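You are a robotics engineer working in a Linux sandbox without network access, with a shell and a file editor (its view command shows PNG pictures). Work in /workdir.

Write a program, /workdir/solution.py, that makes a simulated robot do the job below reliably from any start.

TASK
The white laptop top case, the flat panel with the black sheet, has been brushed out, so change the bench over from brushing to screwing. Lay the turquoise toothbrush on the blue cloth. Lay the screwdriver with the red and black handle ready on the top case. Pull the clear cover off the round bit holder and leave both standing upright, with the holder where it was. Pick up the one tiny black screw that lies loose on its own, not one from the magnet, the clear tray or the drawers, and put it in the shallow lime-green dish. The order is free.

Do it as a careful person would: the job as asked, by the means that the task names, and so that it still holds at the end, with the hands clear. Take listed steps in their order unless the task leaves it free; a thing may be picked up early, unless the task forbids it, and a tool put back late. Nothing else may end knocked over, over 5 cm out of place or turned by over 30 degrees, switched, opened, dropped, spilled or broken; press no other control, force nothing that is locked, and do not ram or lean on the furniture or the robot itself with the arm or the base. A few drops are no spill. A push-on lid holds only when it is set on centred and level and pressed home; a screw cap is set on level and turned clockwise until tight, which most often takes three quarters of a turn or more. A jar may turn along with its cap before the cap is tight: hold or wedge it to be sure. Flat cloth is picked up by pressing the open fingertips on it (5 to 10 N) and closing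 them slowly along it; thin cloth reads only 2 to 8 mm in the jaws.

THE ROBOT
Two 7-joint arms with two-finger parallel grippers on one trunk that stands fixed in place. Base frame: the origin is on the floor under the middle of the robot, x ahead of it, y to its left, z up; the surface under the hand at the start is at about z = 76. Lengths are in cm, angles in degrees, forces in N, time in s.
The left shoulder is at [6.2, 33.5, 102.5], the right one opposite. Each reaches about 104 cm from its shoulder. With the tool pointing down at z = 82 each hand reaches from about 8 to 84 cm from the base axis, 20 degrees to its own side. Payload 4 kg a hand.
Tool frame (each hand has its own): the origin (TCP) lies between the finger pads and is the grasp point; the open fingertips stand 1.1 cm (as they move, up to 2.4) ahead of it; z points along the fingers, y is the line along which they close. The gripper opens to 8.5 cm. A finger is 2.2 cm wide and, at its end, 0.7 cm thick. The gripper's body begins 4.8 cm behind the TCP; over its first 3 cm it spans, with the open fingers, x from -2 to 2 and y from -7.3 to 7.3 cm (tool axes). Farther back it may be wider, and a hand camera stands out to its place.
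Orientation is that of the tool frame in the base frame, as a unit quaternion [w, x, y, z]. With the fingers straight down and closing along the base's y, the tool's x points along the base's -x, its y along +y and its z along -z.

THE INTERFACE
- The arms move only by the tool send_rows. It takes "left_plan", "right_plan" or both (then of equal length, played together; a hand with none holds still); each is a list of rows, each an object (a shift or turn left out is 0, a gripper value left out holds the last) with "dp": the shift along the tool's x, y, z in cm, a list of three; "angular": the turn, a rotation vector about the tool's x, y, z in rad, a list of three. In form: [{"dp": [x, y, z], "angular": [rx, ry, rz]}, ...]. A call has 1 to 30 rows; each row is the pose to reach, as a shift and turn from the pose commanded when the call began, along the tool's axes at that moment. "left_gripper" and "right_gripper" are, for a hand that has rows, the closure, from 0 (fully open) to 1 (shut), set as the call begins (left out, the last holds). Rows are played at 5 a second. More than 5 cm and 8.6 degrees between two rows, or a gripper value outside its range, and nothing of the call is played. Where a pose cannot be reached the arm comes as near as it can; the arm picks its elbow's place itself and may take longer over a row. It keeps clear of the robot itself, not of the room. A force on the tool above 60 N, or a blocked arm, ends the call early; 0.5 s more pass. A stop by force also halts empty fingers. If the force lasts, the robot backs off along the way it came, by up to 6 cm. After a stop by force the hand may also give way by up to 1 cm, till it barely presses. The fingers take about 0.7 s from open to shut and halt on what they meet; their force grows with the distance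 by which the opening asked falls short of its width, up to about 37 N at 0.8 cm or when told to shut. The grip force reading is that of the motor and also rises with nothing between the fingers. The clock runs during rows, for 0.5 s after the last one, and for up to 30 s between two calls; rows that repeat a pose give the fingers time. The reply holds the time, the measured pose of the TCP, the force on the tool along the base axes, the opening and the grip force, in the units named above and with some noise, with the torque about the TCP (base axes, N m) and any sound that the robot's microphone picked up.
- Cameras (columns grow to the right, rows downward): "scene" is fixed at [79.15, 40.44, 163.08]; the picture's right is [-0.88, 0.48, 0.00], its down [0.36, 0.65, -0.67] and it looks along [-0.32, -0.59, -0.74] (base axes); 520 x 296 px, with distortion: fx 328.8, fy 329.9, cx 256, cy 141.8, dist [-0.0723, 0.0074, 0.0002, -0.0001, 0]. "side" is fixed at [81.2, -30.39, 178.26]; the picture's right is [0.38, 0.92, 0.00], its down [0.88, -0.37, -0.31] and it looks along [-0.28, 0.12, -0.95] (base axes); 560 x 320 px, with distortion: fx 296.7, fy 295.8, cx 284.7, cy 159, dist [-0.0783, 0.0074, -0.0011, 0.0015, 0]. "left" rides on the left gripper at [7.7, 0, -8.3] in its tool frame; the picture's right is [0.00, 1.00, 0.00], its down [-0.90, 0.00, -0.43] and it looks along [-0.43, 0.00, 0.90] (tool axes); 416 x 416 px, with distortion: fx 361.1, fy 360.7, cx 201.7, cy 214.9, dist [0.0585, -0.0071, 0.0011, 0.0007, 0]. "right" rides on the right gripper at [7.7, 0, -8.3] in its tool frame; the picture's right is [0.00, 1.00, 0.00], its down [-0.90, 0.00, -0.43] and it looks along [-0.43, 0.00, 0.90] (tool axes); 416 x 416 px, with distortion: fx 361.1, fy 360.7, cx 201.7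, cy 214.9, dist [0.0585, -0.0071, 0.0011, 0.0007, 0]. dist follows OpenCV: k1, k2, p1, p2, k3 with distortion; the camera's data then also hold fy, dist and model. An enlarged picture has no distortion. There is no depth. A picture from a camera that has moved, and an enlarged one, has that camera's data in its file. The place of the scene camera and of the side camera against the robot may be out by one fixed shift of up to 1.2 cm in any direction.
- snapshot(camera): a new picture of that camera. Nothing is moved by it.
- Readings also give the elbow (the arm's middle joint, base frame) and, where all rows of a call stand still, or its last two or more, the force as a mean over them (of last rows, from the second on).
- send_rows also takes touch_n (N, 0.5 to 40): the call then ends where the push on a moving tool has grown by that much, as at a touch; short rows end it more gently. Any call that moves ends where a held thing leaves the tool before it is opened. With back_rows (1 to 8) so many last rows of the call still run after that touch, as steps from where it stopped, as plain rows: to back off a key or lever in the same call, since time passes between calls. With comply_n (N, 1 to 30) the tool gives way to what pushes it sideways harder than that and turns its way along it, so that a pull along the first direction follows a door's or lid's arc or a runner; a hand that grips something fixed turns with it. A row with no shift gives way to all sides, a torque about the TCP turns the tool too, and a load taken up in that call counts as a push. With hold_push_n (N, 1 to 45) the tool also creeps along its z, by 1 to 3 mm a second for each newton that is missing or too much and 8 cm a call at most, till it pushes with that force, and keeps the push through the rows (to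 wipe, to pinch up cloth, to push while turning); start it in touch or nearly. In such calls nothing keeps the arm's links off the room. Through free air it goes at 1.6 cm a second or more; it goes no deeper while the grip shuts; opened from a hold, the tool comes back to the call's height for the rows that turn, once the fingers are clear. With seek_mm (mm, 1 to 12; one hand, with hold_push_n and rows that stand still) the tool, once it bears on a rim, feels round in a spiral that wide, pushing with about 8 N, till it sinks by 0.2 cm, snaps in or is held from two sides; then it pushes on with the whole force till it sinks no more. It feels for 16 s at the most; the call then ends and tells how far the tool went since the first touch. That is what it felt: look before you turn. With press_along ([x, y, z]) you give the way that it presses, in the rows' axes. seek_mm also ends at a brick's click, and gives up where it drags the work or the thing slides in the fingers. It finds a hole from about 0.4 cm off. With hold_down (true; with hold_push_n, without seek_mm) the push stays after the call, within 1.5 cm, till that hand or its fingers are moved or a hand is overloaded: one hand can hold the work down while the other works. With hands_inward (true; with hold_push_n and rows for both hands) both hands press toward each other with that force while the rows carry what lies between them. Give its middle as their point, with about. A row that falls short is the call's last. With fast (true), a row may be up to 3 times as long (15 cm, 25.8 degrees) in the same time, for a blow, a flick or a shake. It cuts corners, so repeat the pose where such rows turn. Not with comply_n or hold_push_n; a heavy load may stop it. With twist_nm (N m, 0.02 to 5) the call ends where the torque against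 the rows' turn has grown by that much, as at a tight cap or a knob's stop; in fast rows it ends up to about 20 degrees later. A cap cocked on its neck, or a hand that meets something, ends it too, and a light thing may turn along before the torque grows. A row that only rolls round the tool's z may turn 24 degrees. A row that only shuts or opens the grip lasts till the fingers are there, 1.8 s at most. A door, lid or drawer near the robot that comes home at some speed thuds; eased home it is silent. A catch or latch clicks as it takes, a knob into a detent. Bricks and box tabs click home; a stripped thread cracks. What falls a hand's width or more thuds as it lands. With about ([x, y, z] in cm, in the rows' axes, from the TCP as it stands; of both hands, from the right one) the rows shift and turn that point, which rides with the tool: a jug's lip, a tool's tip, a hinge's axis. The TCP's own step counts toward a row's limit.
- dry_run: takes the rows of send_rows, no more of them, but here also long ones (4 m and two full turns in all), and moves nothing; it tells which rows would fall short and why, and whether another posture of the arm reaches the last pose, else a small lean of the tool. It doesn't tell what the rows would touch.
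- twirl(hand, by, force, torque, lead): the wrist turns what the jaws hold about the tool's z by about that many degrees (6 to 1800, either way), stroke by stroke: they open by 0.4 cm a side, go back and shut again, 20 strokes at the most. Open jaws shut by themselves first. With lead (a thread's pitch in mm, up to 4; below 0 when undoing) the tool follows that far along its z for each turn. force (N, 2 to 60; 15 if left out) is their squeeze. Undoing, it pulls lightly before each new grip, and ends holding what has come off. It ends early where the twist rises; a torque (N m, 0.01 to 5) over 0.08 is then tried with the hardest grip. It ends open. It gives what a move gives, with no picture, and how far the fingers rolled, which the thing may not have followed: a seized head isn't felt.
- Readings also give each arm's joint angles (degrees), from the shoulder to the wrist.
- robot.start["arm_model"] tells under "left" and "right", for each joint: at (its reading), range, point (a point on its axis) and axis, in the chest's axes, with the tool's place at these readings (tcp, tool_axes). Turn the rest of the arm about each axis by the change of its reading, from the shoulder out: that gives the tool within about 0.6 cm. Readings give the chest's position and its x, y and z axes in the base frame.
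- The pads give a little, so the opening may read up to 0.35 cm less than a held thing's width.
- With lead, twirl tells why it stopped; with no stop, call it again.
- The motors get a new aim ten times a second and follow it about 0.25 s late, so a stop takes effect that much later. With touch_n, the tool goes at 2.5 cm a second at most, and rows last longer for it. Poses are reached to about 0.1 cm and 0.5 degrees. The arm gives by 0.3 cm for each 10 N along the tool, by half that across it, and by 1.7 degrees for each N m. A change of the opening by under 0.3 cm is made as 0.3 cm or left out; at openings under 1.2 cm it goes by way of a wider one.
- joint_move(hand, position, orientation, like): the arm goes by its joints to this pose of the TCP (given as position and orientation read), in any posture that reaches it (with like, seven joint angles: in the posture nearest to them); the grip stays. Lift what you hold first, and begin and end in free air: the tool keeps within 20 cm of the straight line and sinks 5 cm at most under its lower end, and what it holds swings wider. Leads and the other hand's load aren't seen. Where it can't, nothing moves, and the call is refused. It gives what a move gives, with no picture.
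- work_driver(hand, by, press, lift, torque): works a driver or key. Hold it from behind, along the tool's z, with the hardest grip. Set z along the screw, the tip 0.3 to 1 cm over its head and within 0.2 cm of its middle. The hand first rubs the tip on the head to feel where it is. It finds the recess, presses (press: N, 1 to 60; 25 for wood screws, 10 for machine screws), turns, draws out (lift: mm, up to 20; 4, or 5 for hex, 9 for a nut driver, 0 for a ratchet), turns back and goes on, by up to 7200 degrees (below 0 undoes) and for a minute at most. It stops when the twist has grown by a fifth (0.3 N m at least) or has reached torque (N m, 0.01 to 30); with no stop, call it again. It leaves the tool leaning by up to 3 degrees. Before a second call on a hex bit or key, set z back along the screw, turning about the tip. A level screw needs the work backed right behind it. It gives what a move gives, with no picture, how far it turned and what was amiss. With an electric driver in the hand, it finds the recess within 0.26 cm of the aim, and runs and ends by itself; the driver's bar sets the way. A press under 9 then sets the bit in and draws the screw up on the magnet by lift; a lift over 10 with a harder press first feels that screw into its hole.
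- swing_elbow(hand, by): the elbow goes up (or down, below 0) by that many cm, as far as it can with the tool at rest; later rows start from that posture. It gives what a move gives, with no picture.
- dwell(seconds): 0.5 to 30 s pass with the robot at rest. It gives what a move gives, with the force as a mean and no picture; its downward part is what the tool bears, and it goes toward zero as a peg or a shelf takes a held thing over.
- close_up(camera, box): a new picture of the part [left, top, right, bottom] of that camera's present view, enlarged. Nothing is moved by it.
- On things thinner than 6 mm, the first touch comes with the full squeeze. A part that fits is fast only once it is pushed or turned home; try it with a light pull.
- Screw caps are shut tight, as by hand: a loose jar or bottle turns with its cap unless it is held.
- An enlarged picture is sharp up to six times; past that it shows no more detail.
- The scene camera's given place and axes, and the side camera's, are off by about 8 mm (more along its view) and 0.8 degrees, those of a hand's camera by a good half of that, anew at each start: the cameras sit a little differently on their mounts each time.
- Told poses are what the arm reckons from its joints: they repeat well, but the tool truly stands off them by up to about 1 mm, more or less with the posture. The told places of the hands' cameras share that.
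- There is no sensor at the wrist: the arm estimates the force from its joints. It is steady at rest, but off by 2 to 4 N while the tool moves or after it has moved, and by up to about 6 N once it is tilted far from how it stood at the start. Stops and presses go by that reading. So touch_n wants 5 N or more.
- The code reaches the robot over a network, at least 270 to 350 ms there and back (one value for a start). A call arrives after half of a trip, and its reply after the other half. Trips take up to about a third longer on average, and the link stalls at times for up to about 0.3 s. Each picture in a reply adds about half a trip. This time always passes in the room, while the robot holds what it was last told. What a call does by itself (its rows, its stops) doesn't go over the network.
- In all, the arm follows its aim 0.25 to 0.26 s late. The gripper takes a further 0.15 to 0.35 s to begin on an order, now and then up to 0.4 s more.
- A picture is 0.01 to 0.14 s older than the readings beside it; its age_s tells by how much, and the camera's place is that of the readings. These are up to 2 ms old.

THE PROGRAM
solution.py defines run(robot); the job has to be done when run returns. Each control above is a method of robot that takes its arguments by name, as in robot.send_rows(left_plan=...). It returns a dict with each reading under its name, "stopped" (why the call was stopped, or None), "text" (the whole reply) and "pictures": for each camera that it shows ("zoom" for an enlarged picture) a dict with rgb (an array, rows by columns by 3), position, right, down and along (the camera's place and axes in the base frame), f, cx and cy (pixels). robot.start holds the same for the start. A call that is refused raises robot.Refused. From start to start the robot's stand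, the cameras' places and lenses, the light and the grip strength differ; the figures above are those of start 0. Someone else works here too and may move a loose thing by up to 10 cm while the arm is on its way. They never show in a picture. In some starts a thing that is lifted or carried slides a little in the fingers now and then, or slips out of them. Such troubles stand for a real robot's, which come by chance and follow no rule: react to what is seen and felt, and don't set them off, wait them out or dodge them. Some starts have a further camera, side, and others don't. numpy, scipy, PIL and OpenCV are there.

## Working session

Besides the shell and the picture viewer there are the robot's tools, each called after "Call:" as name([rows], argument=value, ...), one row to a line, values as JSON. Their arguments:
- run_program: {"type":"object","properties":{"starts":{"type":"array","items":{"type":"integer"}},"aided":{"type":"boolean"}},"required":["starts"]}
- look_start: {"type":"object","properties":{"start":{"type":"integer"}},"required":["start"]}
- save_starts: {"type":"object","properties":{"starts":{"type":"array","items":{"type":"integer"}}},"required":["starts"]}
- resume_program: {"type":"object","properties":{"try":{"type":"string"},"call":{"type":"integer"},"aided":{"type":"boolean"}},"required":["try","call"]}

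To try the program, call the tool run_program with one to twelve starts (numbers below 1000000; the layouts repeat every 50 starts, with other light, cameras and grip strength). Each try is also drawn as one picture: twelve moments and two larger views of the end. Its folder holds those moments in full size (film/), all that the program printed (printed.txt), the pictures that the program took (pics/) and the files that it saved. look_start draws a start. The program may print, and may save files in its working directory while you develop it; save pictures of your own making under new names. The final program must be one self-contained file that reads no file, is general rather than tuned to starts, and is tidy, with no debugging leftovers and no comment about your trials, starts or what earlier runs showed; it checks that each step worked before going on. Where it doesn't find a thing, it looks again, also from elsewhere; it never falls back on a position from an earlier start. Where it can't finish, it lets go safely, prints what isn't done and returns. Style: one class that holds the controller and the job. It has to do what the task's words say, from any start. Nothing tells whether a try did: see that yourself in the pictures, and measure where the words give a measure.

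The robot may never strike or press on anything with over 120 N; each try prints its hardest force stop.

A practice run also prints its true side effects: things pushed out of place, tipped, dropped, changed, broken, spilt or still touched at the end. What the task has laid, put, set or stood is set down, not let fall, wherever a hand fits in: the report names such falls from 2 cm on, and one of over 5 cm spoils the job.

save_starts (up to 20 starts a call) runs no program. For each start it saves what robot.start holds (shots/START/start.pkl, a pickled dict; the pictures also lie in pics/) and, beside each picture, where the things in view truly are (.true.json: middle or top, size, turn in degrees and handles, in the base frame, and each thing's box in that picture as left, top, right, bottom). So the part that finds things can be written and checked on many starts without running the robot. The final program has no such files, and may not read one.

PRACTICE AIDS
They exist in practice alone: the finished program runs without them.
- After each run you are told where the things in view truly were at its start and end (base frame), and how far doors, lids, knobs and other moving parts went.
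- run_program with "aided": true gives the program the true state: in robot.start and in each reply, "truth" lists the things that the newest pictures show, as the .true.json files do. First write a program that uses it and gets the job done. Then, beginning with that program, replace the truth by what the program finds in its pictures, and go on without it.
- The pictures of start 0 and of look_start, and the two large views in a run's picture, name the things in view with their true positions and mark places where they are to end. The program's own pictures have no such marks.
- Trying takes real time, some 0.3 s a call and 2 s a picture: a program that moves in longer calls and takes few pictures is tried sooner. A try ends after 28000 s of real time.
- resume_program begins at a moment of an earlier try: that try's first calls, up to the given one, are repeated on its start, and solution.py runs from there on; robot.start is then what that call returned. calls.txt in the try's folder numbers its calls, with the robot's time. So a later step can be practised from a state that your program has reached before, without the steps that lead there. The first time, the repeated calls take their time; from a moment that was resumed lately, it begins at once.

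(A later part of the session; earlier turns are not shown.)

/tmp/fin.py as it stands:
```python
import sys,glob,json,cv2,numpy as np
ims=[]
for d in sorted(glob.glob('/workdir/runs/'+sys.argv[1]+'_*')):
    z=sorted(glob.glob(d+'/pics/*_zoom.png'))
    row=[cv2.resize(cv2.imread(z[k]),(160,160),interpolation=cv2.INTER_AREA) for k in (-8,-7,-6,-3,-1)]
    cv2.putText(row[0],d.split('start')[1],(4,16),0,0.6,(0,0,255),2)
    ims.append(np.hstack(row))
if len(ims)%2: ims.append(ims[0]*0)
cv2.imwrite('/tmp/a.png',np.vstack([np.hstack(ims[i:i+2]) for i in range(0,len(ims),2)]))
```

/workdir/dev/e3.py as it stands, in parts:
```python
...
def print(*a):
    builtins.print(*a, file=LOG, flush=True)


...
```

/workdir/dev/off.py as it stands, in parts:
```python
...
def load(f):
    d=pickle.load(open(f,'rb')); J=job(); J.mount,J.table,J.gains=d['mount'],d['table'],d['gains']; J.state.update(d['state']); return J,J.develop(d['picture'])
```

Call:
run_program(starts=[7026,7030,7044,7013,7019,7000,7035,7045,7003,7029,7021,7032])

```text
start 7026: the program ran to its end; ended at 410 s after 216 calls; force stops 0; side effects: none; picture: runs/025_start7026/film.png
truly, at the start (base frame, cm): old toothbrush middle [71.0, -24.3, 77.3], turned 37.0 degrees; microfibre cloth middle [52.3, 8.8, 76.3], its own corners [[43.4, 17.0, 76.3], [44.1, 0.4, 76.3], [60.7, 0.8, 76.3], [60.1, 17.4, 76.3]], 100% lying open; red precision screwdriver middle [62.1, -7.0, 76.8], turned -90.0 degrees; laptop top case middle [83.3, -17.1, 76.8], turned -93.0 degrees; bit holder middle [46.0, -45.0, 78.3], turned -90.0 degrees; green parts dish middle [50.0, -27.0, 76.9], turned -90.0 degrees; clear bit cover middle [46.0, -45.0, 82.9], turned -90.0 degrees; laptop fan middle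 [64.9, -49.8, 77.2], turned to -0.0 degrees (shut 0.0, open 360.0); opened laptop middle [66.7, -59.3, 76.9], turned -100.0 degrees; hard drive middle [70.4, -53.2, 77.8], turned -78.0 degrees; laptop lid middle [78.9, -61.5, 86.6], turned to 108.5 degrees (shut 0.0, open 130.0)
truly, at the end (base frame, cm): old toothbrush middle [52.4, 8.9, 77.3], turned 45.0 degrees; microfibre cloth middle [52.3, 8.8, 76.3], its own corners [[43.4, 17.0, 76.3], [44.0, 0.4, 76.3], [60.7, 0.8, 76.3], [60.1, 17.4, 76.3]], 100% lying open; red precision screwdriver middle [83.8, -10.2, 77.5], turned -70.0 degrees; laptop top case middle [83.3, -17.1, 76.8], turned -93.0 degrees; bit holder middle [46.1, -45.1, 78.3], turned -91.0 degrees; green parts dish middle [50.0, -26.8, 76.9], turned -90.0 degrees; clear bit cover middle [38.8, -40.5, 80.1], turned -93.0 degrees; laptop fan middle [64.9, -49.8, 77.2], turned to -0.0 degrees (shut 0.0, open 360.0); opened laptop middle [66.7, -59.3, 76.9], turned -100.0 degrees; hard drive middle [70.4, -53.2, 77.8], turned -78.0 degrees; laptop lid middle [78.9, -61.5, 86.6], turned to 108.5 degrees (shut 0.0, open 130.0); cartridge fuse middle [77.6, 35.6, 76.3], turned -101.0 degrees
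truly, parts that move: laptop fan turns from 0 (shut) to 360 (open) degrees: -0 at the start, -0 to -0 on the way, -0 at the end; laptop lid turns from 0 (shut) to 130 (open) degrees: 108.5 at the start, 108.5 to 108.5 on the way, 108.5 at the end; spray button slides from 0 (shut) to 2 (open) mm: -0 at the start, -0 to -0 on the way, -0 at the end; top tower drawer slides from 0 (shut) to 95 (open) mm: 0 at the start, 0 to 0 on the way, 0 at the end; regulator power button slides from 0 (shut) to 2 (open) mm: -0 at the start, -0 to -0 on the way, -0 at the end; fourth tower drawer slides from 0 (shut) to 95 (open) mm: 0 at the start, 0 to 0 on the way, 0 at the end; second tower drawer slides from 0 (shut) to 95 (open) mm: 56 at the start, 56 to 56 on the way, 56 at the end; tape roll turns from 0 (shut) to 360 (open) degrees: -0 at the start, -0 to -0 on the way, -0 at the end
The bench is changed over.

start 7030: the program ran to its end; ended at 398 s after 215 calls; force stops 0; side effects: none; picture: runs/025_start7030/film.png
truly, at the start (base frame, cm): old toothbrush middle [71.0, -24.3, 77.3], turned 37.0 degrees; microfibre cloth middle [52.3, 8.8, 76.3], its own corners [[43.4, 17.0, 76.3], [44.1, 0.4, 76.3], [60.7, 0.8, 76.3], [60.1, 17.4, 76.3]], 100% lying open; red precision screwdriver middle [62.1, -7.0, 76.8], turned -90.0 degrees; laptop top case middle [83.3, -17.1, 76.8], turned -93.0 degrees; bit holder middle [46.0, -45.0, 78.3], turned -90.0 degrees; green parts dish middle [50.0, -27.0, 76.9], turned -90.0 degrees; clear bit cover middle [46.0, -45.0, 82.9], turned -90.0 degrees; laptop fan middle [64.9, -49.8, 77.2], turned to -0.0 degrees (shut 0.0, open 360.0); opened laptop middle [66.7, -59.3, 76.9], turned -100.0 degrees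; hard drive middle [70.4, -53.2, 77.8], turned -78.0 degrees; laptop lid middle [78.9, -61.5, 86.6], turned to 108.5 degrees (shut 0.0, open 130.0); card reader middle [80.7, -51.8, 76.7], turned -100.0 degrees; tape roll middle [88.8, -56.1, 82.8], turned to -0.0 degrees (shut 0.0, open 360.0); orange precision screwdriver middle [80.9, -37.6, 76.8], turned 99.0 degrees
truly, at the end (base frame, cm): old toothbrush middle [52.2, 8.9, 77.3], turned 46.0 degrees; microfibre cloth middle [52.2, 8.8, 76.3], its own corners [[43.4, 17.0, 76.3], [43.9, 0.4, 76.3], [60.5, 0.7, 76.3], [60.1, 17.4, 76.3]], 100% lying open; red precision screwdriver middle [83.5, -10.0, 77.5], turned -68.0 degrees; laptop top case middle [83.3, -17.1, 76.8], turned -93.0 degrees; bit holder middle [46.1, -45.0, 78.3], turned -90.0 degrees; green parts dish middle [50.0, -27.1, 76.9], turned -90.0 degrees; clear bit cover middle [38.7, -40.4, 80.1], turned -94.0 degrees; laptop fan middle [64.9, -49.8, 77.2], turned to -0.0 degrees (shut 0.0, open 360.0); opened laptop middle [66.7, -59.3, 76.9], turned -100.0 degrees; hard drive middle [70.4, -53.2, 77.8], turned -78.0 degrees; cartridge fuse middle [78.1, 39.8, 76.3], turned -101.0 degrees; laptop lid middle [78.9, -61.5, 86.6], turned to 108.5 degrees (shut 0.0, open 130.0); cartridge fuse middle [77.6, 35.6, 76.3], turned -101.0 degrees
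truly, parts that move: laptop fan turns from 0 (shut) to 360 (open) degrees: -0 at the start, -0 to -0 on the way, -0 at the end; laptop lid turns from 0 (shut) to 130 (open) degrees: 108.5 at the start, 108.5 to 108.5 on the way, 108.5 at the end; tape roll turns from 0 (shut) to 360 (open) degrees: -0 at the start, -0 to -0 on the way, -0 at the end; spray button slides from 0 (shut) to 2 (open) mm: -0 at the start, -0 to -0 on the way, -0 at the end; top tower drawer slides from 0 (shut) to 95 (open) mm: 0 at the start, 0 to 0 on the way, 0 at the end; regulator power button slides from 0 (shut) to 2 (open) mm: -0 at the start, -0 to -0 on the way, -0 at the end; fourth tower drawer slides from 0 (shut) to 95 (open) mm: 0 at the start, 0 to 0 on the way, 0 at the end; second tower drawer slides from 0 (shut) to 95 (open) mm: 56 at the start, 56 to 56 on the way, 56 at the end
The bench is changed over.

start 7044: the program ran to its end; ended at 392 s after 217 calls; force stops 0; side effects: none; picture: runs/025_start7044/film.png
truly, at the start (base frame, cm): old toothbrush middle [71.0, -24.3, 77.3], turned 37.0 degrees; microfibre cloth middle [52.3, 8.8, 76.3], its own corners [[43.4, 17.0, 76.3], [44.1, 0.4, 76.3], [60.7, 0.8, 76.3], [60.1, 17.4, 76.3]], 100% lying open; red precision screwdriver middle [62.1, -7.0, 76.8], turned -90.0 degrees; laptop top case middle [83.3, -17.1, 76.8], turned -93.0 degrees; bit holder middle [46.0, -45.0, 78.3], turned -90.0 degrees; green parts dish middle [50.0, -27.0, 76.9], turned -90.0 degrees; clear bit cover middle [46.0, -45.0, 82.9], turned -90.0 degrees; touchpad bracket middle [69.8, -4.8, 76.2], turned -94.0 degrees; antistatic wrap middle [92.2, 8.2, 99.3], its own corners [[87.0, 17.1, 100.5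], [83.3, 3.7, 96.1], [97.2, 1.9, 93.3], [100.8, 14.4, 99.5]], 70% lying open; laptop fan middle [64.9, -49.8, 77.2], turned to -0.0 degrees (shut 0.0, open 360.0); top tower drawer middle [91.5, 11.5, 96.7], slid to 0.0 (shut 0.0, open 9.5); screw tray middle [76.3, 16.0, 77.6], turned -109.0 degrees; vibration motor middle [78.6, 11.4, 76.7], turned -177.0 degrees; fourth tower drawer middle [91.5, 11.3, 92.0], slid to 0.0 (shut 0.0, open 9.5); steel fixing tab middle [79.9, 10.0, 76.5], turned -30.0 degrees; memory module middle [89.0, 12.0, 86.8], turned -93.0 degrees
truly, at the end (base frame, cm): old toothbrush middle [52.2, 8.7, 77.3], turned 46.0 degrees; microfibre cloth middle [52.2, 8.7, 76.3], its own corners [[43.3, 16.9, 76.3], [44.0, 0.3, 76.3], [60.6, 0.7, 76.3], [60.0, 17.3, 76.3]], 100% lying open; red precision screwdriver middle [83.7, -10.0, 77.5], turned -68.0 degrees; laptop top case middle [83.3, -17.1, 76.8], turned -93.0 degrees; bit holder middle [46.1, -45.0, 78.3], turned -91.0 degrees; green parts dish middle [50.0, -27.1, 76.9], turned -90.0 degrees; clear bit cover middle [38.7, -40.3, 80.1], turned -92.0 degrees; laptop fan middle [64.9, -49.8, 77.2], turned to -0.0 degrees (shut 0.0, open 360.0); opened laptop middle [66.7, -59.3, 76.9], turned -100.0 degrees; hard drive middle [70.4, -53.2, 77.8], turned -78.0 degrees; laptop lid middle [78.9, -61.5, 86.6], turned to 108.5 degrees (shut 0.0, open 130.0)
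truly, parts that move: laptop fan turns from 0 (shut) to 360 (open) degrees: -0 at the start, -0 to -0 on the way, -0 at the end; top tower drawer slides from 0 (shut) to 95 (open) mm: 0 at the start, 0 to 0 on the way, 0 at the end; fourth tower drawer slides from 0 (shut) to 95 (open) mm: 0 at the start, 0 to 0 on the way, 0 at the end; laptop lid turns from 0 (shut) to 130 (open) degrees: 108.5 at the start, 108.5 to 108.5 on the way, 108.5 at the end; spray button slides from 0 (shut) to 2 (open) mm: -0 at the start, -0 to -0 on the way, -0 at the end; regulator power button slides from 0 (shut) to 2 (open) mm: -0 at the start, -0 to -0 on the way, -0 at the end; second tower drawer slides from 0 (shut) to 95 (open) mm: 56 at the start, 56 to 56 on the way, 56 at the end; tape roll turns from 0 (shut) to 360 (open) degrees: -0 at the start, -0 to -0 on the way, -0 at the end
The bench is changed over.

start 7013: the program ran to its end; ended at 407 s after 215 calls; force stops 0; side effects: none; picture: runs/025_start7013/film.png
truly, at the start (base frame, cm): old toothbrush middle [76.0, -29.3, 77.3], turned 37.0 degrees; microfibre cloth middle [57.3, 3.8, 76.3], its own corners [[48.4, 12.0, 76.3], [49.1, -4.6, 76.3], [65.7, -4.2, 76.3], [65.1, 12.4, 76.3]], 100% lying open; red precision screwdriver middle [67.1, -12.0, 76.8], turned -90.0 degrees; laptop top case middle [88.3, -22.1, 76.8], turned -93.0 degrees; bit holder middle [51.0, -50.0, 78.3], turned -90.0 degrees; green parts dish middle [55.0, -32.0, 76.9], turned -90.0 degrees; clear bit cover middle [51.0, -50.0, 82.9], turned -90.0 degrees; laptop fan middle [69.9, -54.8, 77.2], turned to -0.0 degrees (shut 0.0, open 360.0)
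truly, at the end (base frame, cm): old toothbrush middle [57.5, 3.7, 77.3], turned 45.0 degrees; microfibre cloth middle [57.3, 3.8, 76.3], its own corners [[48.4, 12.0, 76.3], [49.0, -4.6, 76.3], [65.7, -4.2, 76.3], [65.1, 12.4, 76.3]], 100% lying open; red precision screwdriver middle [88.7, -15.1, 77.5], turned -69.0 degrees; laptop top case middle [88.3, -22.1, 76.8], turned -93.0 degrees; bit holder middle [51.2, -50.0, 78.3], turned -91.0 degrees; green parts dish middle [55.0, -32.1, 76.9], turned -90.0 degrees; clear bit cover middle [43.7, -45.5, 80.1], turned -91.0 degrees; laptop fan middle [69.9, -54.8, 77.2], turned to -0.0 degrees (shut 0.0, open 360.0); opened laptop middle [71.7, -64.3, 76.9], turned -100.0 degrees; hard drive middle [75.4, -58.2, 77.8], turned -78.0 degrees
truly, parts that move: laptop fan turns from 0 (shut) to 360 (open) degrees: -0 at the start, -0 to -0 on the way, -0 at the end; laptop lid turns from 0 (shut) to 130 (open) degrees: 108.5 at the start, 108.5 to 108.5 on the way, 108.5 at the end; top tower drawer slides from 0 (shut) to 95 (open) mm: 0 at the start, 0 to 0 on the way, 0 at the end; fourth tower drawer slides from 0 (shut) to 95 (open) mm: 0 at the start, 0 to 0 on the way, 0 at the end; regulator power button slides from 0 (shut) to 2 (open) mm: -0 at the start, -0 to -0 on the way, -0 at the end; second tower drawer slides from 0 (shut) to 95 (open) mm: 56 at the start, 56 to 56 on the way, 56 at the end; spray button slides from 0 (shut) to 2 (open) mm: -0 at the start, -0 to -0 on the way, -0 at the end; tape roll turns from 0 (shut) to 360 (open) degrees: -0 at the start, -0 to -0 on the way, -0 at the end
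The bench is changed over.

start 7019: the program ran to its end; ended at 425 s after 235 calls; force stops 0; side effects: none; picture: runs/025_start7019/film.png
truly, at the start (base frame, cm): old toothbrush middle [76.0, -29.3, 77.3], turned 37.0 degrees; microfibre cloth middle [57.3, 3.8, 76.3], its own corners [[48.4, 12.0, 76.3], [49.1, -4.6, 76.3], [65.7, -4.2, 76.3], [65.1, 12.4, 76.3]], 100% lying open; red precision screwdriver middle [67.1, -12.0, 76.8], turned -90.0 degrees; laptop top case middle [88.3, -22.1, 76.8], turned -93.0 degrees; bit holder middle [51.0, -50.0, 78.3], turned -90.0 degrees; green parts dish middle [55.0, -32.0, 76.9], turned -90.0 degrees; clear bit cover middle [51.0, -50.0, 82.9], turned -90.0 degrees; laptop fan middle [69.9, -54.8, 77.2], turned to -0.0 degrees (shut 0.0, open 360.0); hard drive middle [75.4, -58.2, 77.8], turned -78.0 degrees; opened laptop middle [71.7, -64.3, 76.9], turned -100.0 degrees
truly, at the end (base frame, cm): old toothbrush middle [57.3, 3.8, 77.3], turned 44.0 degrees; microfibre cloth middle [57.3, 3.7, 76.3], its own corners [[48.4, 11.9, 76.3], [49.0, -4.7, 76.3], [65.6, -4.3, 76.3], [65.1, 12.3, 76.3]], 100% lying open; red precision screwdriver middle [88.4, -14.7, 77.5], turned -67.0 degrees; laptop top case middle [88.3, -22.1, 76.8], turned -93.0 degrees; bit holder middle [50.9, -50.0, 78.3], turned -90.0 degrees; green parts dish middle [55.0, -32.6, 76.9], turned -90.0 degrees; clear bit cover middle [43.5, -45.3, 80.1], turned -90.0 degrees; laptop fan middle [69.9, -54.8, 77.2], turned to -0.0 degrees (shut 0.0, open 360.0); opened laptop middle [71.7, -64.3, 76.9], turned -100.0 degrees; hard drive middle [75.4, -58.2, 77.8], turned -78.0 degrees
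truly, parts that move: laptop fan turns from 0 (shut) to 360 (open) degrees: -0 at the start, -0 to -0 on the way, -0 at the end; laptop lid turns from 0 (shut) to 130 (open) degrees: 108.5 at the start, 108.5 to 108.5 on the way, 108.5 at the end; top tower drawer slides from 0 (shut) to 95 (open) mm: 0 at the start, 0 to 0 on the way, 0 at the end; fourth tower drawer slides from 0 (shut) to 95 (open) mm: 0 at the start, 0 to 0 on the way, 0 at the end; regulator power button slides from 0 (shut) to 2 (open) mm: -0 at the start, -0 to -0 on the way, -0 at the end; second tower drawer slides from 0 (shut) to 95 (open) mm: 56 at the start, 56 to 56 on the way, 56 at the end; spray button slides from 0 (shut) to 2 (open) mm: -0 at the start, -0 to -0 on the way, -0 at the end
The bench is changed over.

start 7000: the program ran to its end; ended at 384 s after 215 calls; force stops 0; side effects: none; picture: runs/025_start7000/film.png
truly, at the start (base frame, cm): old toothbrush middle [71.0, -19.3, 77.3], turned 37.0 degrees; microfibre cloth middle [52.3, 13.8, 76.3], its own corners [[43.4, 22.0, 76.3], [44.1, 5.4, 76.3], [60.7, 5.8, 76.3], [60.1, 22.4, 76.3]], 100% lying open; red precision screwdriver middle [62.1, -2.0, 76.8], turned -90.0 degrees; laptop top case middle [83.3, -12.1, 76.8], turned -93.0 degrees; bit holder middle [46.0, -40.0, 78.3], turned -90.0 degrees; green parts dish middle [50.0, -22.0, 76.9], turned -90.0 degrees; clear bit cover middle [46.0, -40.0, 82.9], turned -90.0 degrees; laptop fan middle [64.9, -44.8, 77.2], turned to -0.0 degrees (shut 0.0, open 360.0); opened laptop middle [66.7, -54.3, 76.9], turned -100.0 degrees; hard drive middle [70.4, -48.2, 77.8], turned -78.0 degrees
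truly, at the end (base frame, cm): old toothbrush middle [52.3, 13.6, 77.3], turned 46.0 degrees; microfibre cloth middle [52.3, 13.7, 76.3], its own corners [[43.4, 21.9, 76.3], [44.1, 5.3, 76.3], [60.7, 5.8, 76.3], [60.1, 22.4, 76.3]], 100% lying open; red precision screwdriver middle [83.7, -5.1, 77.5], turned -69.0 degrees; laptop top case middle [83.3, -12.1, 76.8], turned -93.0 degrees; bit holder middle [46.1, -40.1, 78.3], turned -90.0 degrees; green parts dish middle [50.0, -22.0, 76.9], turned -90.0 degrees; clear bit cover middle [38.8, -35.5, 80.1], turned -90.0 degrees; laptop fan middle [64.9, -44.8, 77.2], turned to -0.0 degrees (shut 0.0, open 360.0); hard drive middle [70.4, -48.2, 77.8], turned -78.0 degrees; opened laptop middle [66.7, -54.3, 76.9], turned -100.0 degrees; laptop lid middle [78.9, -56.5, 86.6], turned to 108.5 degrees (shut 0.0, open 130.0)
truly, parts that move: laptop fan turns from 0 (shut) to 360 (open) degrees: -0 at the start, -0 to -0 on the way, -0 at the end; laptop lid turns from 0 (shut) to 130 (open) degrees: 108.5 at the start, 108.5 to 108.5 on the way, 108.5 at the end; spray button slides from 0 (shut) to 2 (open) mm: -0 at the start, -0 to -0 on the way, -0 at the end; top tower drawer slides from 0 (shut) to 95 (open) mm: 0 at the start, 0 to 0 on the way, 0 at the end; fourth tower drawer slides from 0 (shut) to 95 (open) mm: 0 at the start, 0 to 0 on the way, 0 at the end; second tower drawer slides from 0 (shut) to 95 (open) mm: 56 at the start, 56 to 56 on the way, 56 at the end
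The bench is changed over.

start 7035: the program ran to its end; ended at 387 s after 217 calls; force stops 0; side effects: none; picture: runs/025_start7035/film.png
truly, at the start (base frame, cm): old toothbrush middle [81.0, -24.3, 77.3], turned 37.0 degrees; microfibre cloth middle [62.3, 8.8, 76.3], its own corners [[53.4, 17.0, 76.3], [54.1, 0.4, 76.3], [70.7, 0.8, 76.3], [70.1, 17.4, 76.3]], 100% lying open; red precision screwdriver middle [72.1, -7.0, 76.8], turned -90.0 degrees; laptop top case middle [93.3, -17.1, 76.8], turned -93.0 degrees; bit holder middle [56.0, -45.0, 78.3], turned -90.0 degrees; green parts dish middle [60.0, -27.0, 76.9], turned -90.0 degrees; clear bit cover middle [56.0, -45.0, 82.9], turned -90.0 degrees
truly, at the end (base frame, cm): old toothbrush middle [62.5, 8.6, 77.3], turned 45.0 degrees; microfibre cloth middle [62.3, 8.8, 76.3], its own corners [[53.4, 17.0, 76.3], [54.1, 0.4, 76.3], [70.7, 0.8, 76.3], [70.1, 17.4, 76.3]], 100% lying open; red precision screwdriver middle [93.7, -10.2, 77.5], turned -70.0 degrees; laptop top case middle [93.3, -17.1, 76.8], turned -93.0 degrees; bit holder middle [56.1, -45.0, 78.3], turned -90.0 degrees; green parts dish middle [60.0, -27.2, 76.9], turned -90.0 degrees; clear bit cover middle [48.4, -41.1, 80.1], turned -90.0 degrees; laptop fan middle [74.9, -49.8, 77.2], turned to -0.0 degrees (shut 0.0, open 360.0); opened laptop middle [76.7, -59.3, 76.9], turned -100.0 degrees
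truly, parts that move: laptop fan turns from 0 (shut) to 360 (open) degrees: -0 at the start, -0 to -0 on the way, -0 at the end; top tower drawer slides from 0 (shut) to 95 (open) mm: 0 at the start, 0 to 0 on the way, 0 at the end; fourth tower drawer slides from 0 (shut) to 95 (open) mm: 0 at the start, 0 to 0 on the way, 0 at the end; second tower drawer slides from 0 (shut) to 95 (open) mm: 56 at the start, 56 to 56 on the way, 56 at the end; spray button slides from 0 (shut) to 2 (open) mm: -0 at the start, -0 to -0 on the way, -0 at the end; laptop lid turns from 0 (shut) to 130 (open) degrees: 108.5 at the start, 108.5 to 108.5 on the way, 108.5 at the end
The bench is changed over.

start 7045: the program ran to its end; ended at 388 s after 217 calls; force stops 0; side effects: none; picture: runs/025_start7045/film.png
truly, at the start (base frame, cm): old toothbrush middle [81.0, -24.3, 77.3], turned 37.0 degrees; microfibre cloth middle [62.3, 8.8, 76.3], its own corners [[53.4, 17.0, 76.3], [54.1, 0.4, 76.3], [70.7, 0.8, 76.3], [70.1, 17.4, 76.3]], 100% lying open; red precision screwdriver middle [72.1, -7.0, 76.8], turned -90.0 degrees; laptop top case middle [93.3, -17.1, 76.8], turned -93.0 degrees; bit holder middle [56.0, -45.0, 78.3], turned -90.0 degrees; green parts dish middle [60.0, -27.0, 76.9], turned -90.0 degrees; clear bit cover middle [56.0, -45.0, 82.9], turned -90.0 degrees; touchpad bracket middle [79.8, -4.8, 76.2], turned -94.0 degrees
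truly, at the end (base frame, cm): old toothbrush middle [62.4, 8.8, 77.3], turned 45.0 degrees; microfibre cloth middle [62.3, 8.8, 76.3], its own corners [[53.4, 17.0, 76.3], [54.0, 0.4, 76.3], [70.7, 0.8, 76.3], [70.1, 17.4, 76.3]], 100% lying open; red precision screwdriver middle [93.5, -10.1, 77.5], turned -67.0 degrees; laptop top case middle [93.3, -17.1, 76.8], turned -93.0 degrees; bit holder middle [56.1, -45.0, 78.3], turned -90.0 degrees; green parts dish middle [60.0, -27.1, 76.9], turned -90.0 degrees; clear bit cover middle [48.2, -41.1, 80.1], turned -90.0 degrees; laptop fan middle [74.9, -49.8, 77.2], turned to -0.0 degrees (shut 0.0, open 360.0); opened laptop middle [76.7, -59.3, 76.9], turned -100.0 degrees
truly, parts that move: laptop fan turns from 0 (shut) to 360 (open) degrees: -0 at the start, -0 to -0 on the way, -0 at the end; top tower drawer slides from 0 (shut) to 95 (open) mm: 0 at the start, 0 to 0 on the way, 0 at the end; fourth tower drawer slides from 0 (shut) to 95 (open) mm: 0 at the start, 0 to 0 on the way, 0 at the end; second tower drawer slides from 0 (shut) to 95 (open) mm: 56 at the start, 56 to 56 on the way, 56 at the end; spray button slides from 0 (shut) to 2 (open) mm: -0 at the start, -0 to -0 on the way, -0 at the end; laptop lid turns from 0 (shut) to 130 (open) degrees: 108.5 at the start, 108.5 to 108.5 on the way, 108.5 at the end
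The bench is changed over.

start 7003: the program ran to its end; ended at 388 s after 215 calls; force stops 0; side effects: none; picture: runs/025_start7003/film.png
truly, at the start (base frame, cm): old toothbrush middle [71.0, -24.3, 77.3], turned 37.0 degrees; microfibre cloth middle [52.3, 8.8, 76.3], its own corners [[43.4, 17.0, 76.3], [44.1, 0.4, 76.3], [60.7, 0.8, 76.3], [60.1, 17.4, 76.3]], 100% lying open; red precision screwdriver middle [62.1, -7.0, 76.8], turned -90.0 degrees; laptop top case middle [83.3, -17.1, 76.8], turned -93.0 degrees; bit holder middle [46.0, -45.0, 78.3], turned -90.0 degrees; green parts dish middle [50.0, -27.0, 76.9], turned -90.0 degrees; clear bit cover middle [46.0, -45.0, 82.9], turned -90.0 degrees; touchpad bracket middle [69.8, -4.8, 76.2], turned -94.0 degrees; antistatic wrap middle [92.2, 8.2, 99.3], its own corners [[87.0, 17.1, 100.5], [83.3, 3.7, 96.1], [97.2, 1.9, 93.3], [100.8, 14.4, 99.5]], 70% lying open; keyboard ribbon middle [76.8, -18.5, 77.2], its own corners [[71.8, -17.2, 76.5], [71.8, -19.6, 76.9], [81.8, -19.9, 77.0], [82.0, -17.5, 77.0]], 100% lying open; laptop fan middle [64.9, -49.8, 77.2], turned to -0.0 degrees (shut 0.0, open 360.0); top tower drawer middle [91.5, 11.5, 96.7], slid to 0.0 (shut 0.0, open 9.5); vibration motor middle [78.6, 11.4, 76.7], turned -177.0 degrees; screw tray middle [76.3, 16.0, 77.6], turned -109.0 degrees; steel fixing tab middle [79.9, 10.0, 76.5], turned -30.0 degrees; fourth tower drawer middle [91.5, 11.3, 92.0], slid to 0.0 (shut 0.0, open 9.5)
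truly, at the end (base frame, cm): old toothbrush middle [52.3, 8.8, 77.3], turned 44.0 degrees; microfibre cloth middle [52.3, 8.8, 76.3], its own corners [[43.4, 17.0, 76.3], [44.0, 0.4, 76.3], [60.6, 0.8, 76.3], [60.1, 17.4, 76.3]], 100% lying open; red precision screwdriver middle [83.7, -10.0, 77.5], turned -69.0 degrees; laptop top case middle [83.3, -17.1, 76.8], turned -93.0 degrees; bit holder middle [46.0, -45.0, 78.3], turned -90.0 degrees; green parts dish middle [50.0, -27.0, 76.9], turned -90.0 degrees; clear bit cover middle [38.6, -40.4, 80.1], turned -90.0 degrees; laptop fan middle [64.9, -49.8, 77.2], turned to -0.0 degrees (shut 0.0, open 360.0); opened laptop middle [66.7, -59.3, 76.9], turned -100.0 degrees; hard drive middle [70.4, -53.2, 77.8], turned -78.0 degrees; laptop lid middle [78.9, -61.5, 86.6], turned to 108.5 degrees (shut 0.0, open 130.0)
truly, parts that move: laptop fan turns from 0 (shut) to 360 (open) degrees: -0 at the start, -0 to -0 on the way, -0 at the end; top tower drawer slides from 0 (shut) to 95 (open) mm: 0 at the start, 0 to 0 on the way, 0 at the end; fourth tower drawer slides from 0 (shut) to 95 (open) mm: 0 at the start, 0 to 0 on the way, 0 at the end; laptop lid turns from 0 (shut) to 130 (open) degrees: 108.5 at the start, 108.5 to 108.5 on the way, 108.5 at the end; spray button slides from 0 (shut) to 2 (open) mm: -0 at the start, -0 to -0 on the way, -0 at the end; second tower drawer slides from 0 (shut) to 95 (open) mm: 56 at the start, 56 to 56 on the way, 56 at the end; tape roll turns from 0 (shut) to 360 (open) degrees: -0 at the start, -0 to -0 on the way, -0 at the end
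The bench is changed over.

start 7029: the program ran to its end; ended at 405 s after 219 calls; force stops 0; side effects: none; picture: runs/025_start7029/film.png
truly, at the start (base frame, cm): old toothbrush middle [76.0, -19.3, 77.3], turned 37.0 degrees; microfibre cloth middle [57.3, 13.8, 76.3], its own corners [[48.4, 22.0, 76.3], [49.1, 5.4, 76.3], [65.7, 5.8, 76.3], [65.1, 22.4, 76.3]], 100% lying open; red precision screwdriver middle [67.1, -2.0, 76.8], turned -90.0 degrees; laptop top case middle [88.3, -12.1, 76.8], turned -93.0 degrees; bit holder middle [51.0, -40.0, 78.3], turned -90.0 degrees; green parts dish middle [55.0, -22.0, 76.9], turned -90.0 degrees; clear bit cover middle [51.0, -40.0, 82.9], turned -90.0 degrees
truly, at the end (base frame, cm): old toothbrush middle [57.4, 13.9, 77.3], turned 45.0 degrees; microfibre cloth middle [57.3, 13.7, 76.3], its own corners [[48.4, 22.0, 76.3], [49.0, 5.4, 76.3], [65.7, 5.8, 76.3], [65.1, 22.4, 76.3]], 100% lying open; red precision screwdriver middle [88.8, -5.1, 77.5], turned -69.0 degrees; laptop top case middle [88.3, -12.1, 76.8], turned -93.0 degrees; bit holder middle [51.1, -40.0, 78.3], turned -90.0 degrees; green parts dish middle [55.0, -22.0, 76.9], turned -90.0 degrees; clear bit cover middle [43.5, -36.3, 80.1], turned -91.0 degrees; laptop fan middle [69.9, -44.8, 77.2], turned to -0.0 degrees (shut 0.0, open 360.0); opened laptop middle [71.7, -54.3, 76.9], turned -100.0 degrees; hard drive middle [75.4, -48.2, 77.8], turned -78.0 degrees
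truly, parts that move: laptop fan turns from 0 (shut) to 360 (open) degrees: -0 at the start, -0 to -0 on the way, -0 at the end; laptop lid turns from 0 (shut) to 130 (open) degrees: 108.5 at the start, 108.5 to 108.5 on the way, 108.5 at the end; spray button slides from 0 (shut) to 2 (open) mm: -0 at the start, -0 to -0 on the way, -0 at the end; top tower drawer slides from 0 (shut) to 95 (open) mm: 0 at the start, 0 to 0 on the way, 0 at the end; fourth tower drawer slides from 0 (shut) to 95 (open) mm: 0 at the start, 0 to 0 on the way, 0 at the end; second tower drawer slides from 0 (shut) to 95 (open) mm: 56 at the start, 56 to 56 on the way, 56 at the end
The bench is changed over.

start 7021: the program ran to its end; ended at 389 s after 216 calls; force stops 0; side effects: none; picture: runs/025_start7021/film.png
truly, at the start (base frame, cm): old toothbrush middle [71.0, -24.3, 77.3], turned 37.0 degrees; microfibre cloth middle [52.3, 8.8, 76.3], its own corners [[43.4, 17.0, 76.3], [44.1, 0.4, 76.3], [60.7, 0.8, 76.3], [60.1, 17.4, 76.3]], 100% lying open; red precision screwdriver middle [62.1, -7.0, 76.8], turned -90.0 degrees; laptop top case middle [83.3, -17.1, 76.8], turned -93.0 degrees; bit holder middle [46.0, -45.0, 78.3], turned -90.0 degrees; green parts dish middle [50.0, -27.0, 76.9], turned -90.0 degrees; clear bit cover middle [46.0, -45.0, 82.9], turned -90.0 degrees; laptop fan middle [64.9, -49.8, 77.2], turned to -0.0 degrees (shut 0.0, open 360.0)
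truly, at the end (base frame, cm): old toothbrush middle [52.4, 8.8, 77.3], turned 45.0 degrees; microfibre cloth middle [52.2, 8.7, 76.3], its own corners [[43.4, 17.0, 76.3], [43.9, 0.4, 76.3], [60.5, 0.7, 76.3], [60.1, 17.3, 76.3]], 100% lying open; red precision screwdriver middle [83.8, -10.2, 77.5], turned -69.0 degrees; laptop top case middle [83.3, -17.1, 76.8], turned -93.0 degrees; bit holder middle [46.0, -45.0, 78.3], turned -90.0 degrees; green parts dish middle [50.0, -27.1, 76.9], turned -90.0 degrees; clear bit cover middle [38.6, -40.2, 80.1], turned -91.0 degrees; laptop fan middle [64.9, -49.8, 77.2], turned to -0.0 degrees (shut 0.0, open 360.0); opened laptop middle [66.7, -59.3, 76.9], turned -100.0 degrees; hard drive middle [70.4, -53.2, 77.8], turned -78.0 degrees; laptop lid middle [78.9, -61.5, 86.6], turned to 108.5 degrees (shut 0.0, open 130.0)
truly, parts that move: laptop fan turns from 0 (shut) to 360 (open) degrees: -0 at the start, -0 to -0 on the way, -0 at the end; laptop lid turns from 0 (shut) to 130 (open) degrees: 108.5 at the start, 108.5 to 108.5 on the way, 108.5 at the end; spray button slides from 0 (shut) to 2 (open) mm: -0 at the start, -0 to -0 on the way, -0 at the end; top tower drawer slides from 0 (shut) to 95 (open) mm: 0 at the start, 0 to 0 on the way, 0 at the end; regulator power button slides from 0 (shut) to 2 (open) mm: -0 at the start, -0 to -0 on the way, -0 at the end; fourth tower drawer slides from 0 (shut) to 95 (open) mm: 0 at the start, 0 to 0 on the way, 0 at the end; second tower drawer slides from 0 (shut) to 95 (open) mm: 56 at the start, 56 to 56 on the way, 56 at the end
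The bench is changed over.

start 7032: the program ran to its end; ended at 400 s after 232 calls; force stops 0; side effects: none; picture: runs/025_start7032/film.png
truly, at the start (base frame, cm): old toothbrush middle [76.0, -24.3, 77.3], turned 37.0 degrees; microfibre cloth middle [57.3, 8.8, 76.3], its own corners [[48.4, 17.0, 76.3], [49.1, 0.4, 76.3], [65.7, 0.8, 76.3], [65.1, 17.4, 76.3]], 100% lying open; red precision screwdriver middle [67.1, -7.0, 76.8], turned -90.0 degrees; laptop top case middle [88.3, -17.1, 76.8], turned -93.0 degrees; bit holder middle [51.0, -45.0, 78.3], turned -90.0 degrees; green parts dish middle [55.0, -27.0, 76.9], turned -90.0 degrees; clear bit cover middle [51.0, -45.0, 82.9], turned -90.0 degrees; laptop fan middle [69.9, -49.8, 77.2], turned to -0.0 degrees (shut 0.0, open 360.0); opened laptop middle [71.7, -59.3, 76.9], turned -100.0 degrees; hard drive middle [75.4, -53.2, 77.8], turned -78.0 degrees
truly, at the end (base frame, cm): old toothbrush middle [57.3, 8.8, 77.3], turned 45.0 degrees; microfibre cloth middle [57.3, 8.8, 76.3], its own corners [[48.4, 17.0, 76.3], [49.0, 0.3, 76.3], [65.7, 0.8, 76.3], [65.1, 17.4, 76.3]], 100% lying open; red precision screwdriver middle [88.6, -9.9, 77.5], turned -69.0 degrees; laptop top case middle [88.3, -17.1, 76.8], turned -93.0 degrees; bit holder middle [51.0, -45.0, 78.3], turned -90.0 degrees; green parts dish middle [55.0, -26.8, 76.9], turned -90.0 degrees; clear bit cover middle [43.5, -40.6, 80.1], turned -90.0 degrees; laptop fan middle [69.9, -49.8, 77.2], turned to -0.0 degrees (shut 0.0, open 360.0); opened laptop middle [71.7, -59.3, 76.9], turned -100.0 degrees; hard drive middle [75.4, -53.2, 77.8], turned -78.0 degrees
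truly, parts that move: laptop fan turns from 0 (shut) to 360 (open) degrees: -0 at the start, -0 to -0 on the way, -0 at the end; laptop lid turns from 0 (shut) to 130 (open) degrees: 108.5 at the start, 108.5 to 108.5 on the way, 108.5 at the end; spray button slides from 0 (shut) to 2 (open) mm: -0 at the start, -0 to -0 on the way, -0 at the end; top tower drawer slides from 0 (shut) to 95 (open) mm: 0 at the start, 0 to 0 on the way, 0 at the end; regulator power button slides from 0 (shut) to 2 (open) mm: -0 at the start, -0 to -0 on the way, -0 at the end; fourth tower drawer slides from 0 (shut) to 95 (open) mm: 0 at the start, 0 to 0 on the way, 0 at the end; second tower drawer slides from 0 (shut) to 95 (open) mm: 56 at the start, 56 to 56 on the way, 56 at the end; third tower drawer slides from 0 (shut) to 95 (open) mm: 0 at the start, 0 to 0 on the way, 0 at the end
The bench is changed over.
```

```bash
cd /workdir; python3 /tmp/fin.py 025; cmp solution.py runs/025_start7032/solution.py && echo same; for s in 7003 7019 7032; do echo $s $(ls runs/025_start$s/pics | grep png | sed 's/.png//; s/_right/r/; s/_zoom/z/' | awk '$1+0>=60 && $1+0<=190'); done; python3 - <<'E'
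import glob,cv2,numpy as np
rows=[]
for s in (7019,7032):
    f=[p for p in sorted(glob.glob(f'/workdir/runs/025_start{s}/pics/*.png')) if int(p.split('/')[-1][:3])>=72][:8]
    r=[]
    for p in f:
        im=cv2.resize(cv2.imread(p),(180,180),interpolation=cv2.INTER_AREA); cv2.putText(im,f'{s} '+p.split('/')[-1][:3],(3,14),0,0.5,(0,0,255),2); r.append(im)
    rows.append(np.hstack(r))
cv2.imwrite('/tmp/c.png',np.vstack(rows))
E
for s in 7019 7032; do awk '$1>=58 && $1<=78 {printf "%s:%s:%.1f ", $1, substr($4,1,4), $2-p} {p=$2}' runs/025_start$s/calls.txt; echo; done
```

```text
same
7003 062r 065r 066z 070r 074r 075z 080r 091r 103r 106r 107z 111r 114r 115z 116z 121r 122z 132r 142r 146r 147z 148z 151r 152z 154r 155z 159r 160z 163r
7019 062r 066r 067z 071r 074r 076z 081r 095r 099r 100z 105r 116r 127r 131r 132z 135r 139r 140z 141z 145r 146z 156r 166r 169r 170z 171z 175r 176z 178r 179z 182r 183z 186r
7032 060r 064r 065z 070r 074r 075z 080r 091r 103r 106r 107z 111r 114r 115z 117z 118z 119z 120z 123r 124z 125z 126z 127z 128z 132r 133z 134z 139r 140z 149r 159r 163r 164z 165z 168r 169z 171r 172z 176r 177z 180r
58:clos:0.6 59:send:2.4 60:send:2.4 61:dwel:1.3 62:snap:0.4 63:send:1.5 64:send:1.4 65:send:5.1 66:send:1.1 67:send:2.3 68:send:1.5 69:send:1.7 70:send:2.0 71:send:2.7 72:send:3.2 73:dwel:1.3 74:snap:0.4 75:send:3.4 76:dwel:1.4 77:snap:0.4 78:clos:0.6 
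58:snap:0.3 59:clos:0.6 60:send:2.5 61:send:2.4 62:dwel:1.3 63:snap:0.3 64:send:1.5 65:send:1.4 66:send:4.8 67:send:1.0 68:send:2.2 69:send:1.6 70:send:4.8 71:dwel:1.3 72:snap:0.3 73:send:1.8 74:send:5.0 75:send:1.2 76:send:2.2 77:send:1.8 78:send:1.8 
```

View /tmp/a.png

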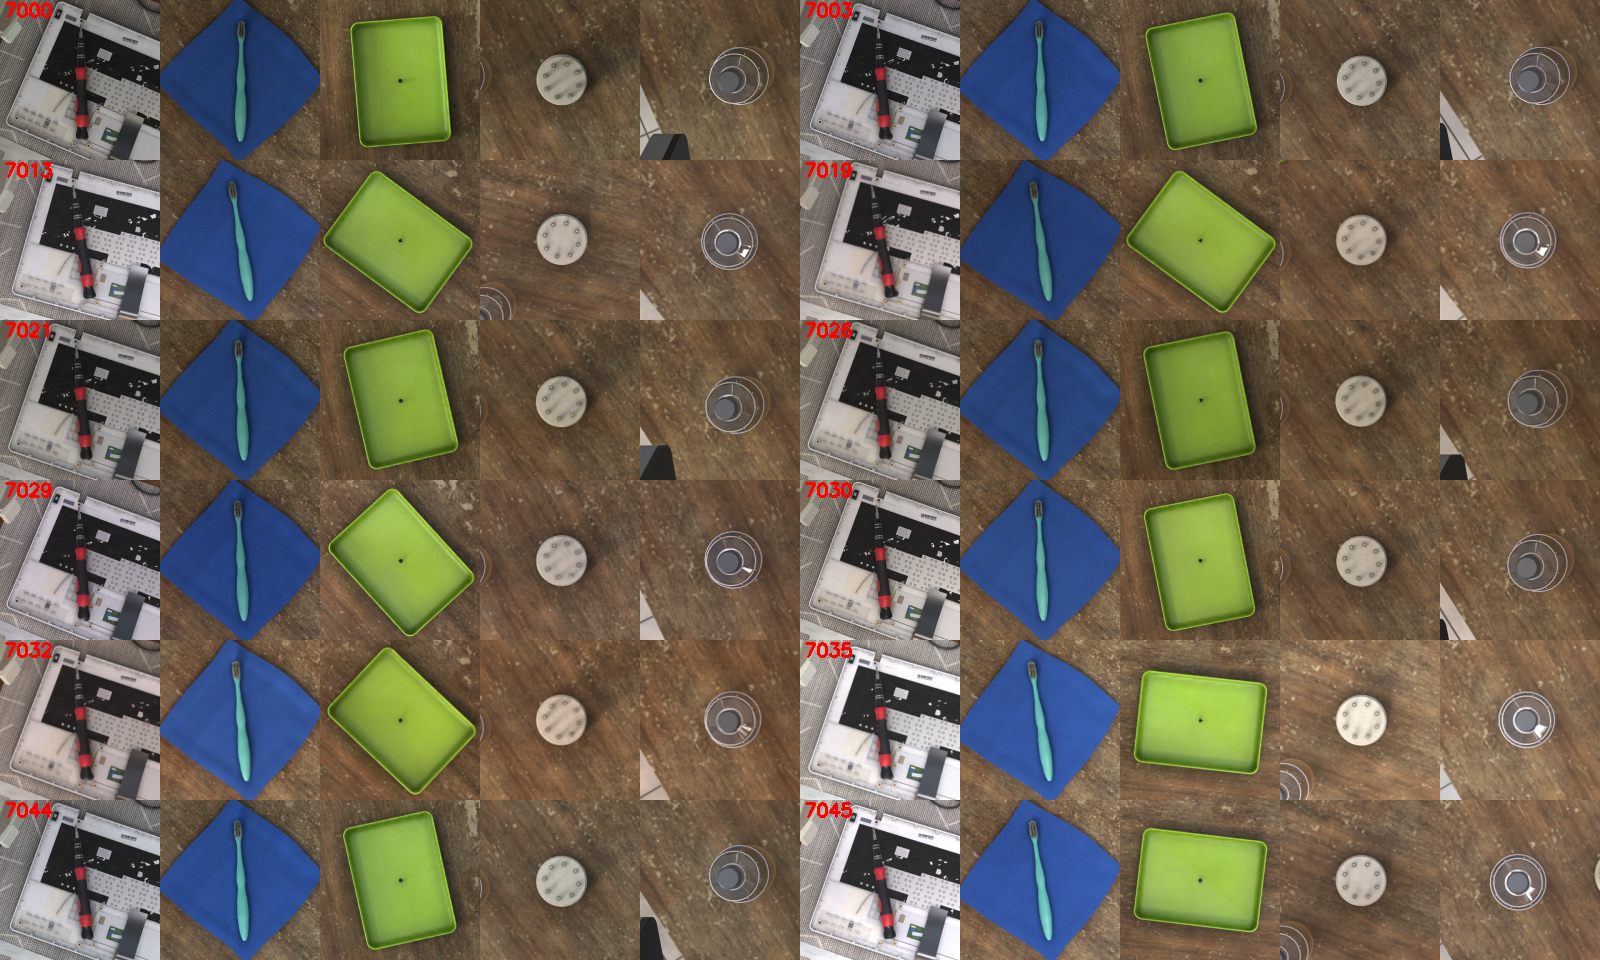

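View /tmp/c.png

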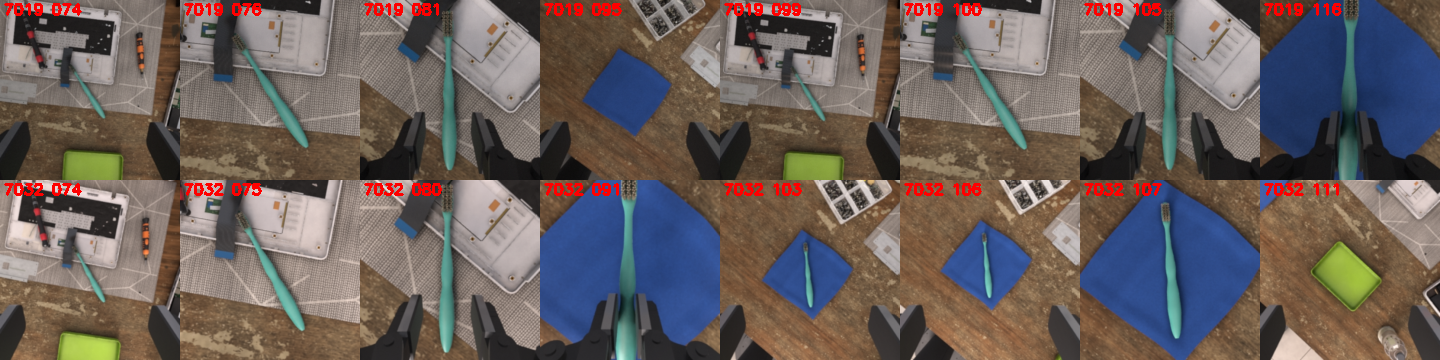

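```bash
cd /workdir; python3 - <<'E'
import glob,cv2,json,numpy as np
A,B=[],[]
for d in sorted(glob.glob('/workdir/runs/025_*')):
    z=sorted(glob.glob(d+'/pics/*_zoom.png'))
    near=[p for p in z if (lambda j: j['position'][2]<93 and j['position'][0]>70)(json.load(open(p[:-3]+'json')))]
    print(d[-4:],[json.load(open(p[:-3]+'json'))['position'][:2] for p in near],end='; ')
    a=cv2.resize(cv2.imread(z[-3])[128:288,128:288],(150,150),interpolation=cv2.INTER_AREA); cv2.putText(a,d[-4:],(2,12),0,0.45,(0,255,255),1)
    A.append(np.hstack([a,cv2.resize(cv2.imread(near[0]),(150,150),interpolation=cv2.INTER_AREA)]))
cv2.imwrite('/tmp/a.png',np.vstack([np.hstack(A[i:i+4]) for i in (0,4,8)]))
E
```

```text
7000 [[76.04, -32.78]]; 7003 [[75.24, -38.54]]; 7013 [[80.74, -44.38]]; 7019 [[80.39, -43.97]]; 7021 [[75.59, -38.94]]; 7026 [[75.53, -38.88]]; 7029 [[80.32, -33.33]]; 7030 [[75.42, -38.67]]; 7032 [[80.62, -38.37]]; 7035 [[84.88, -38.62]]; 7044 [[75.42, -39.0]]; 7045 [[84.72, -38.68]]; 
```

View /tmp/a.png

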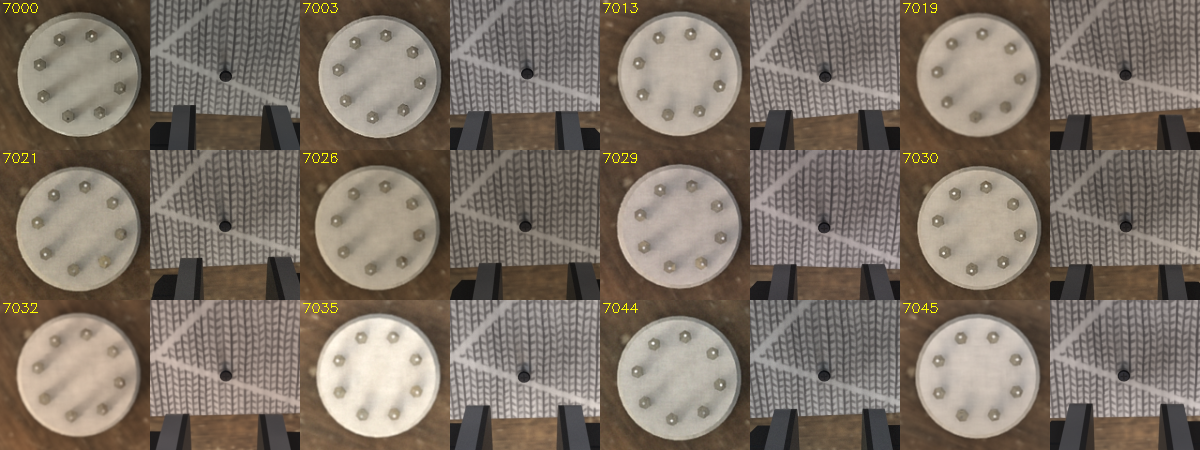

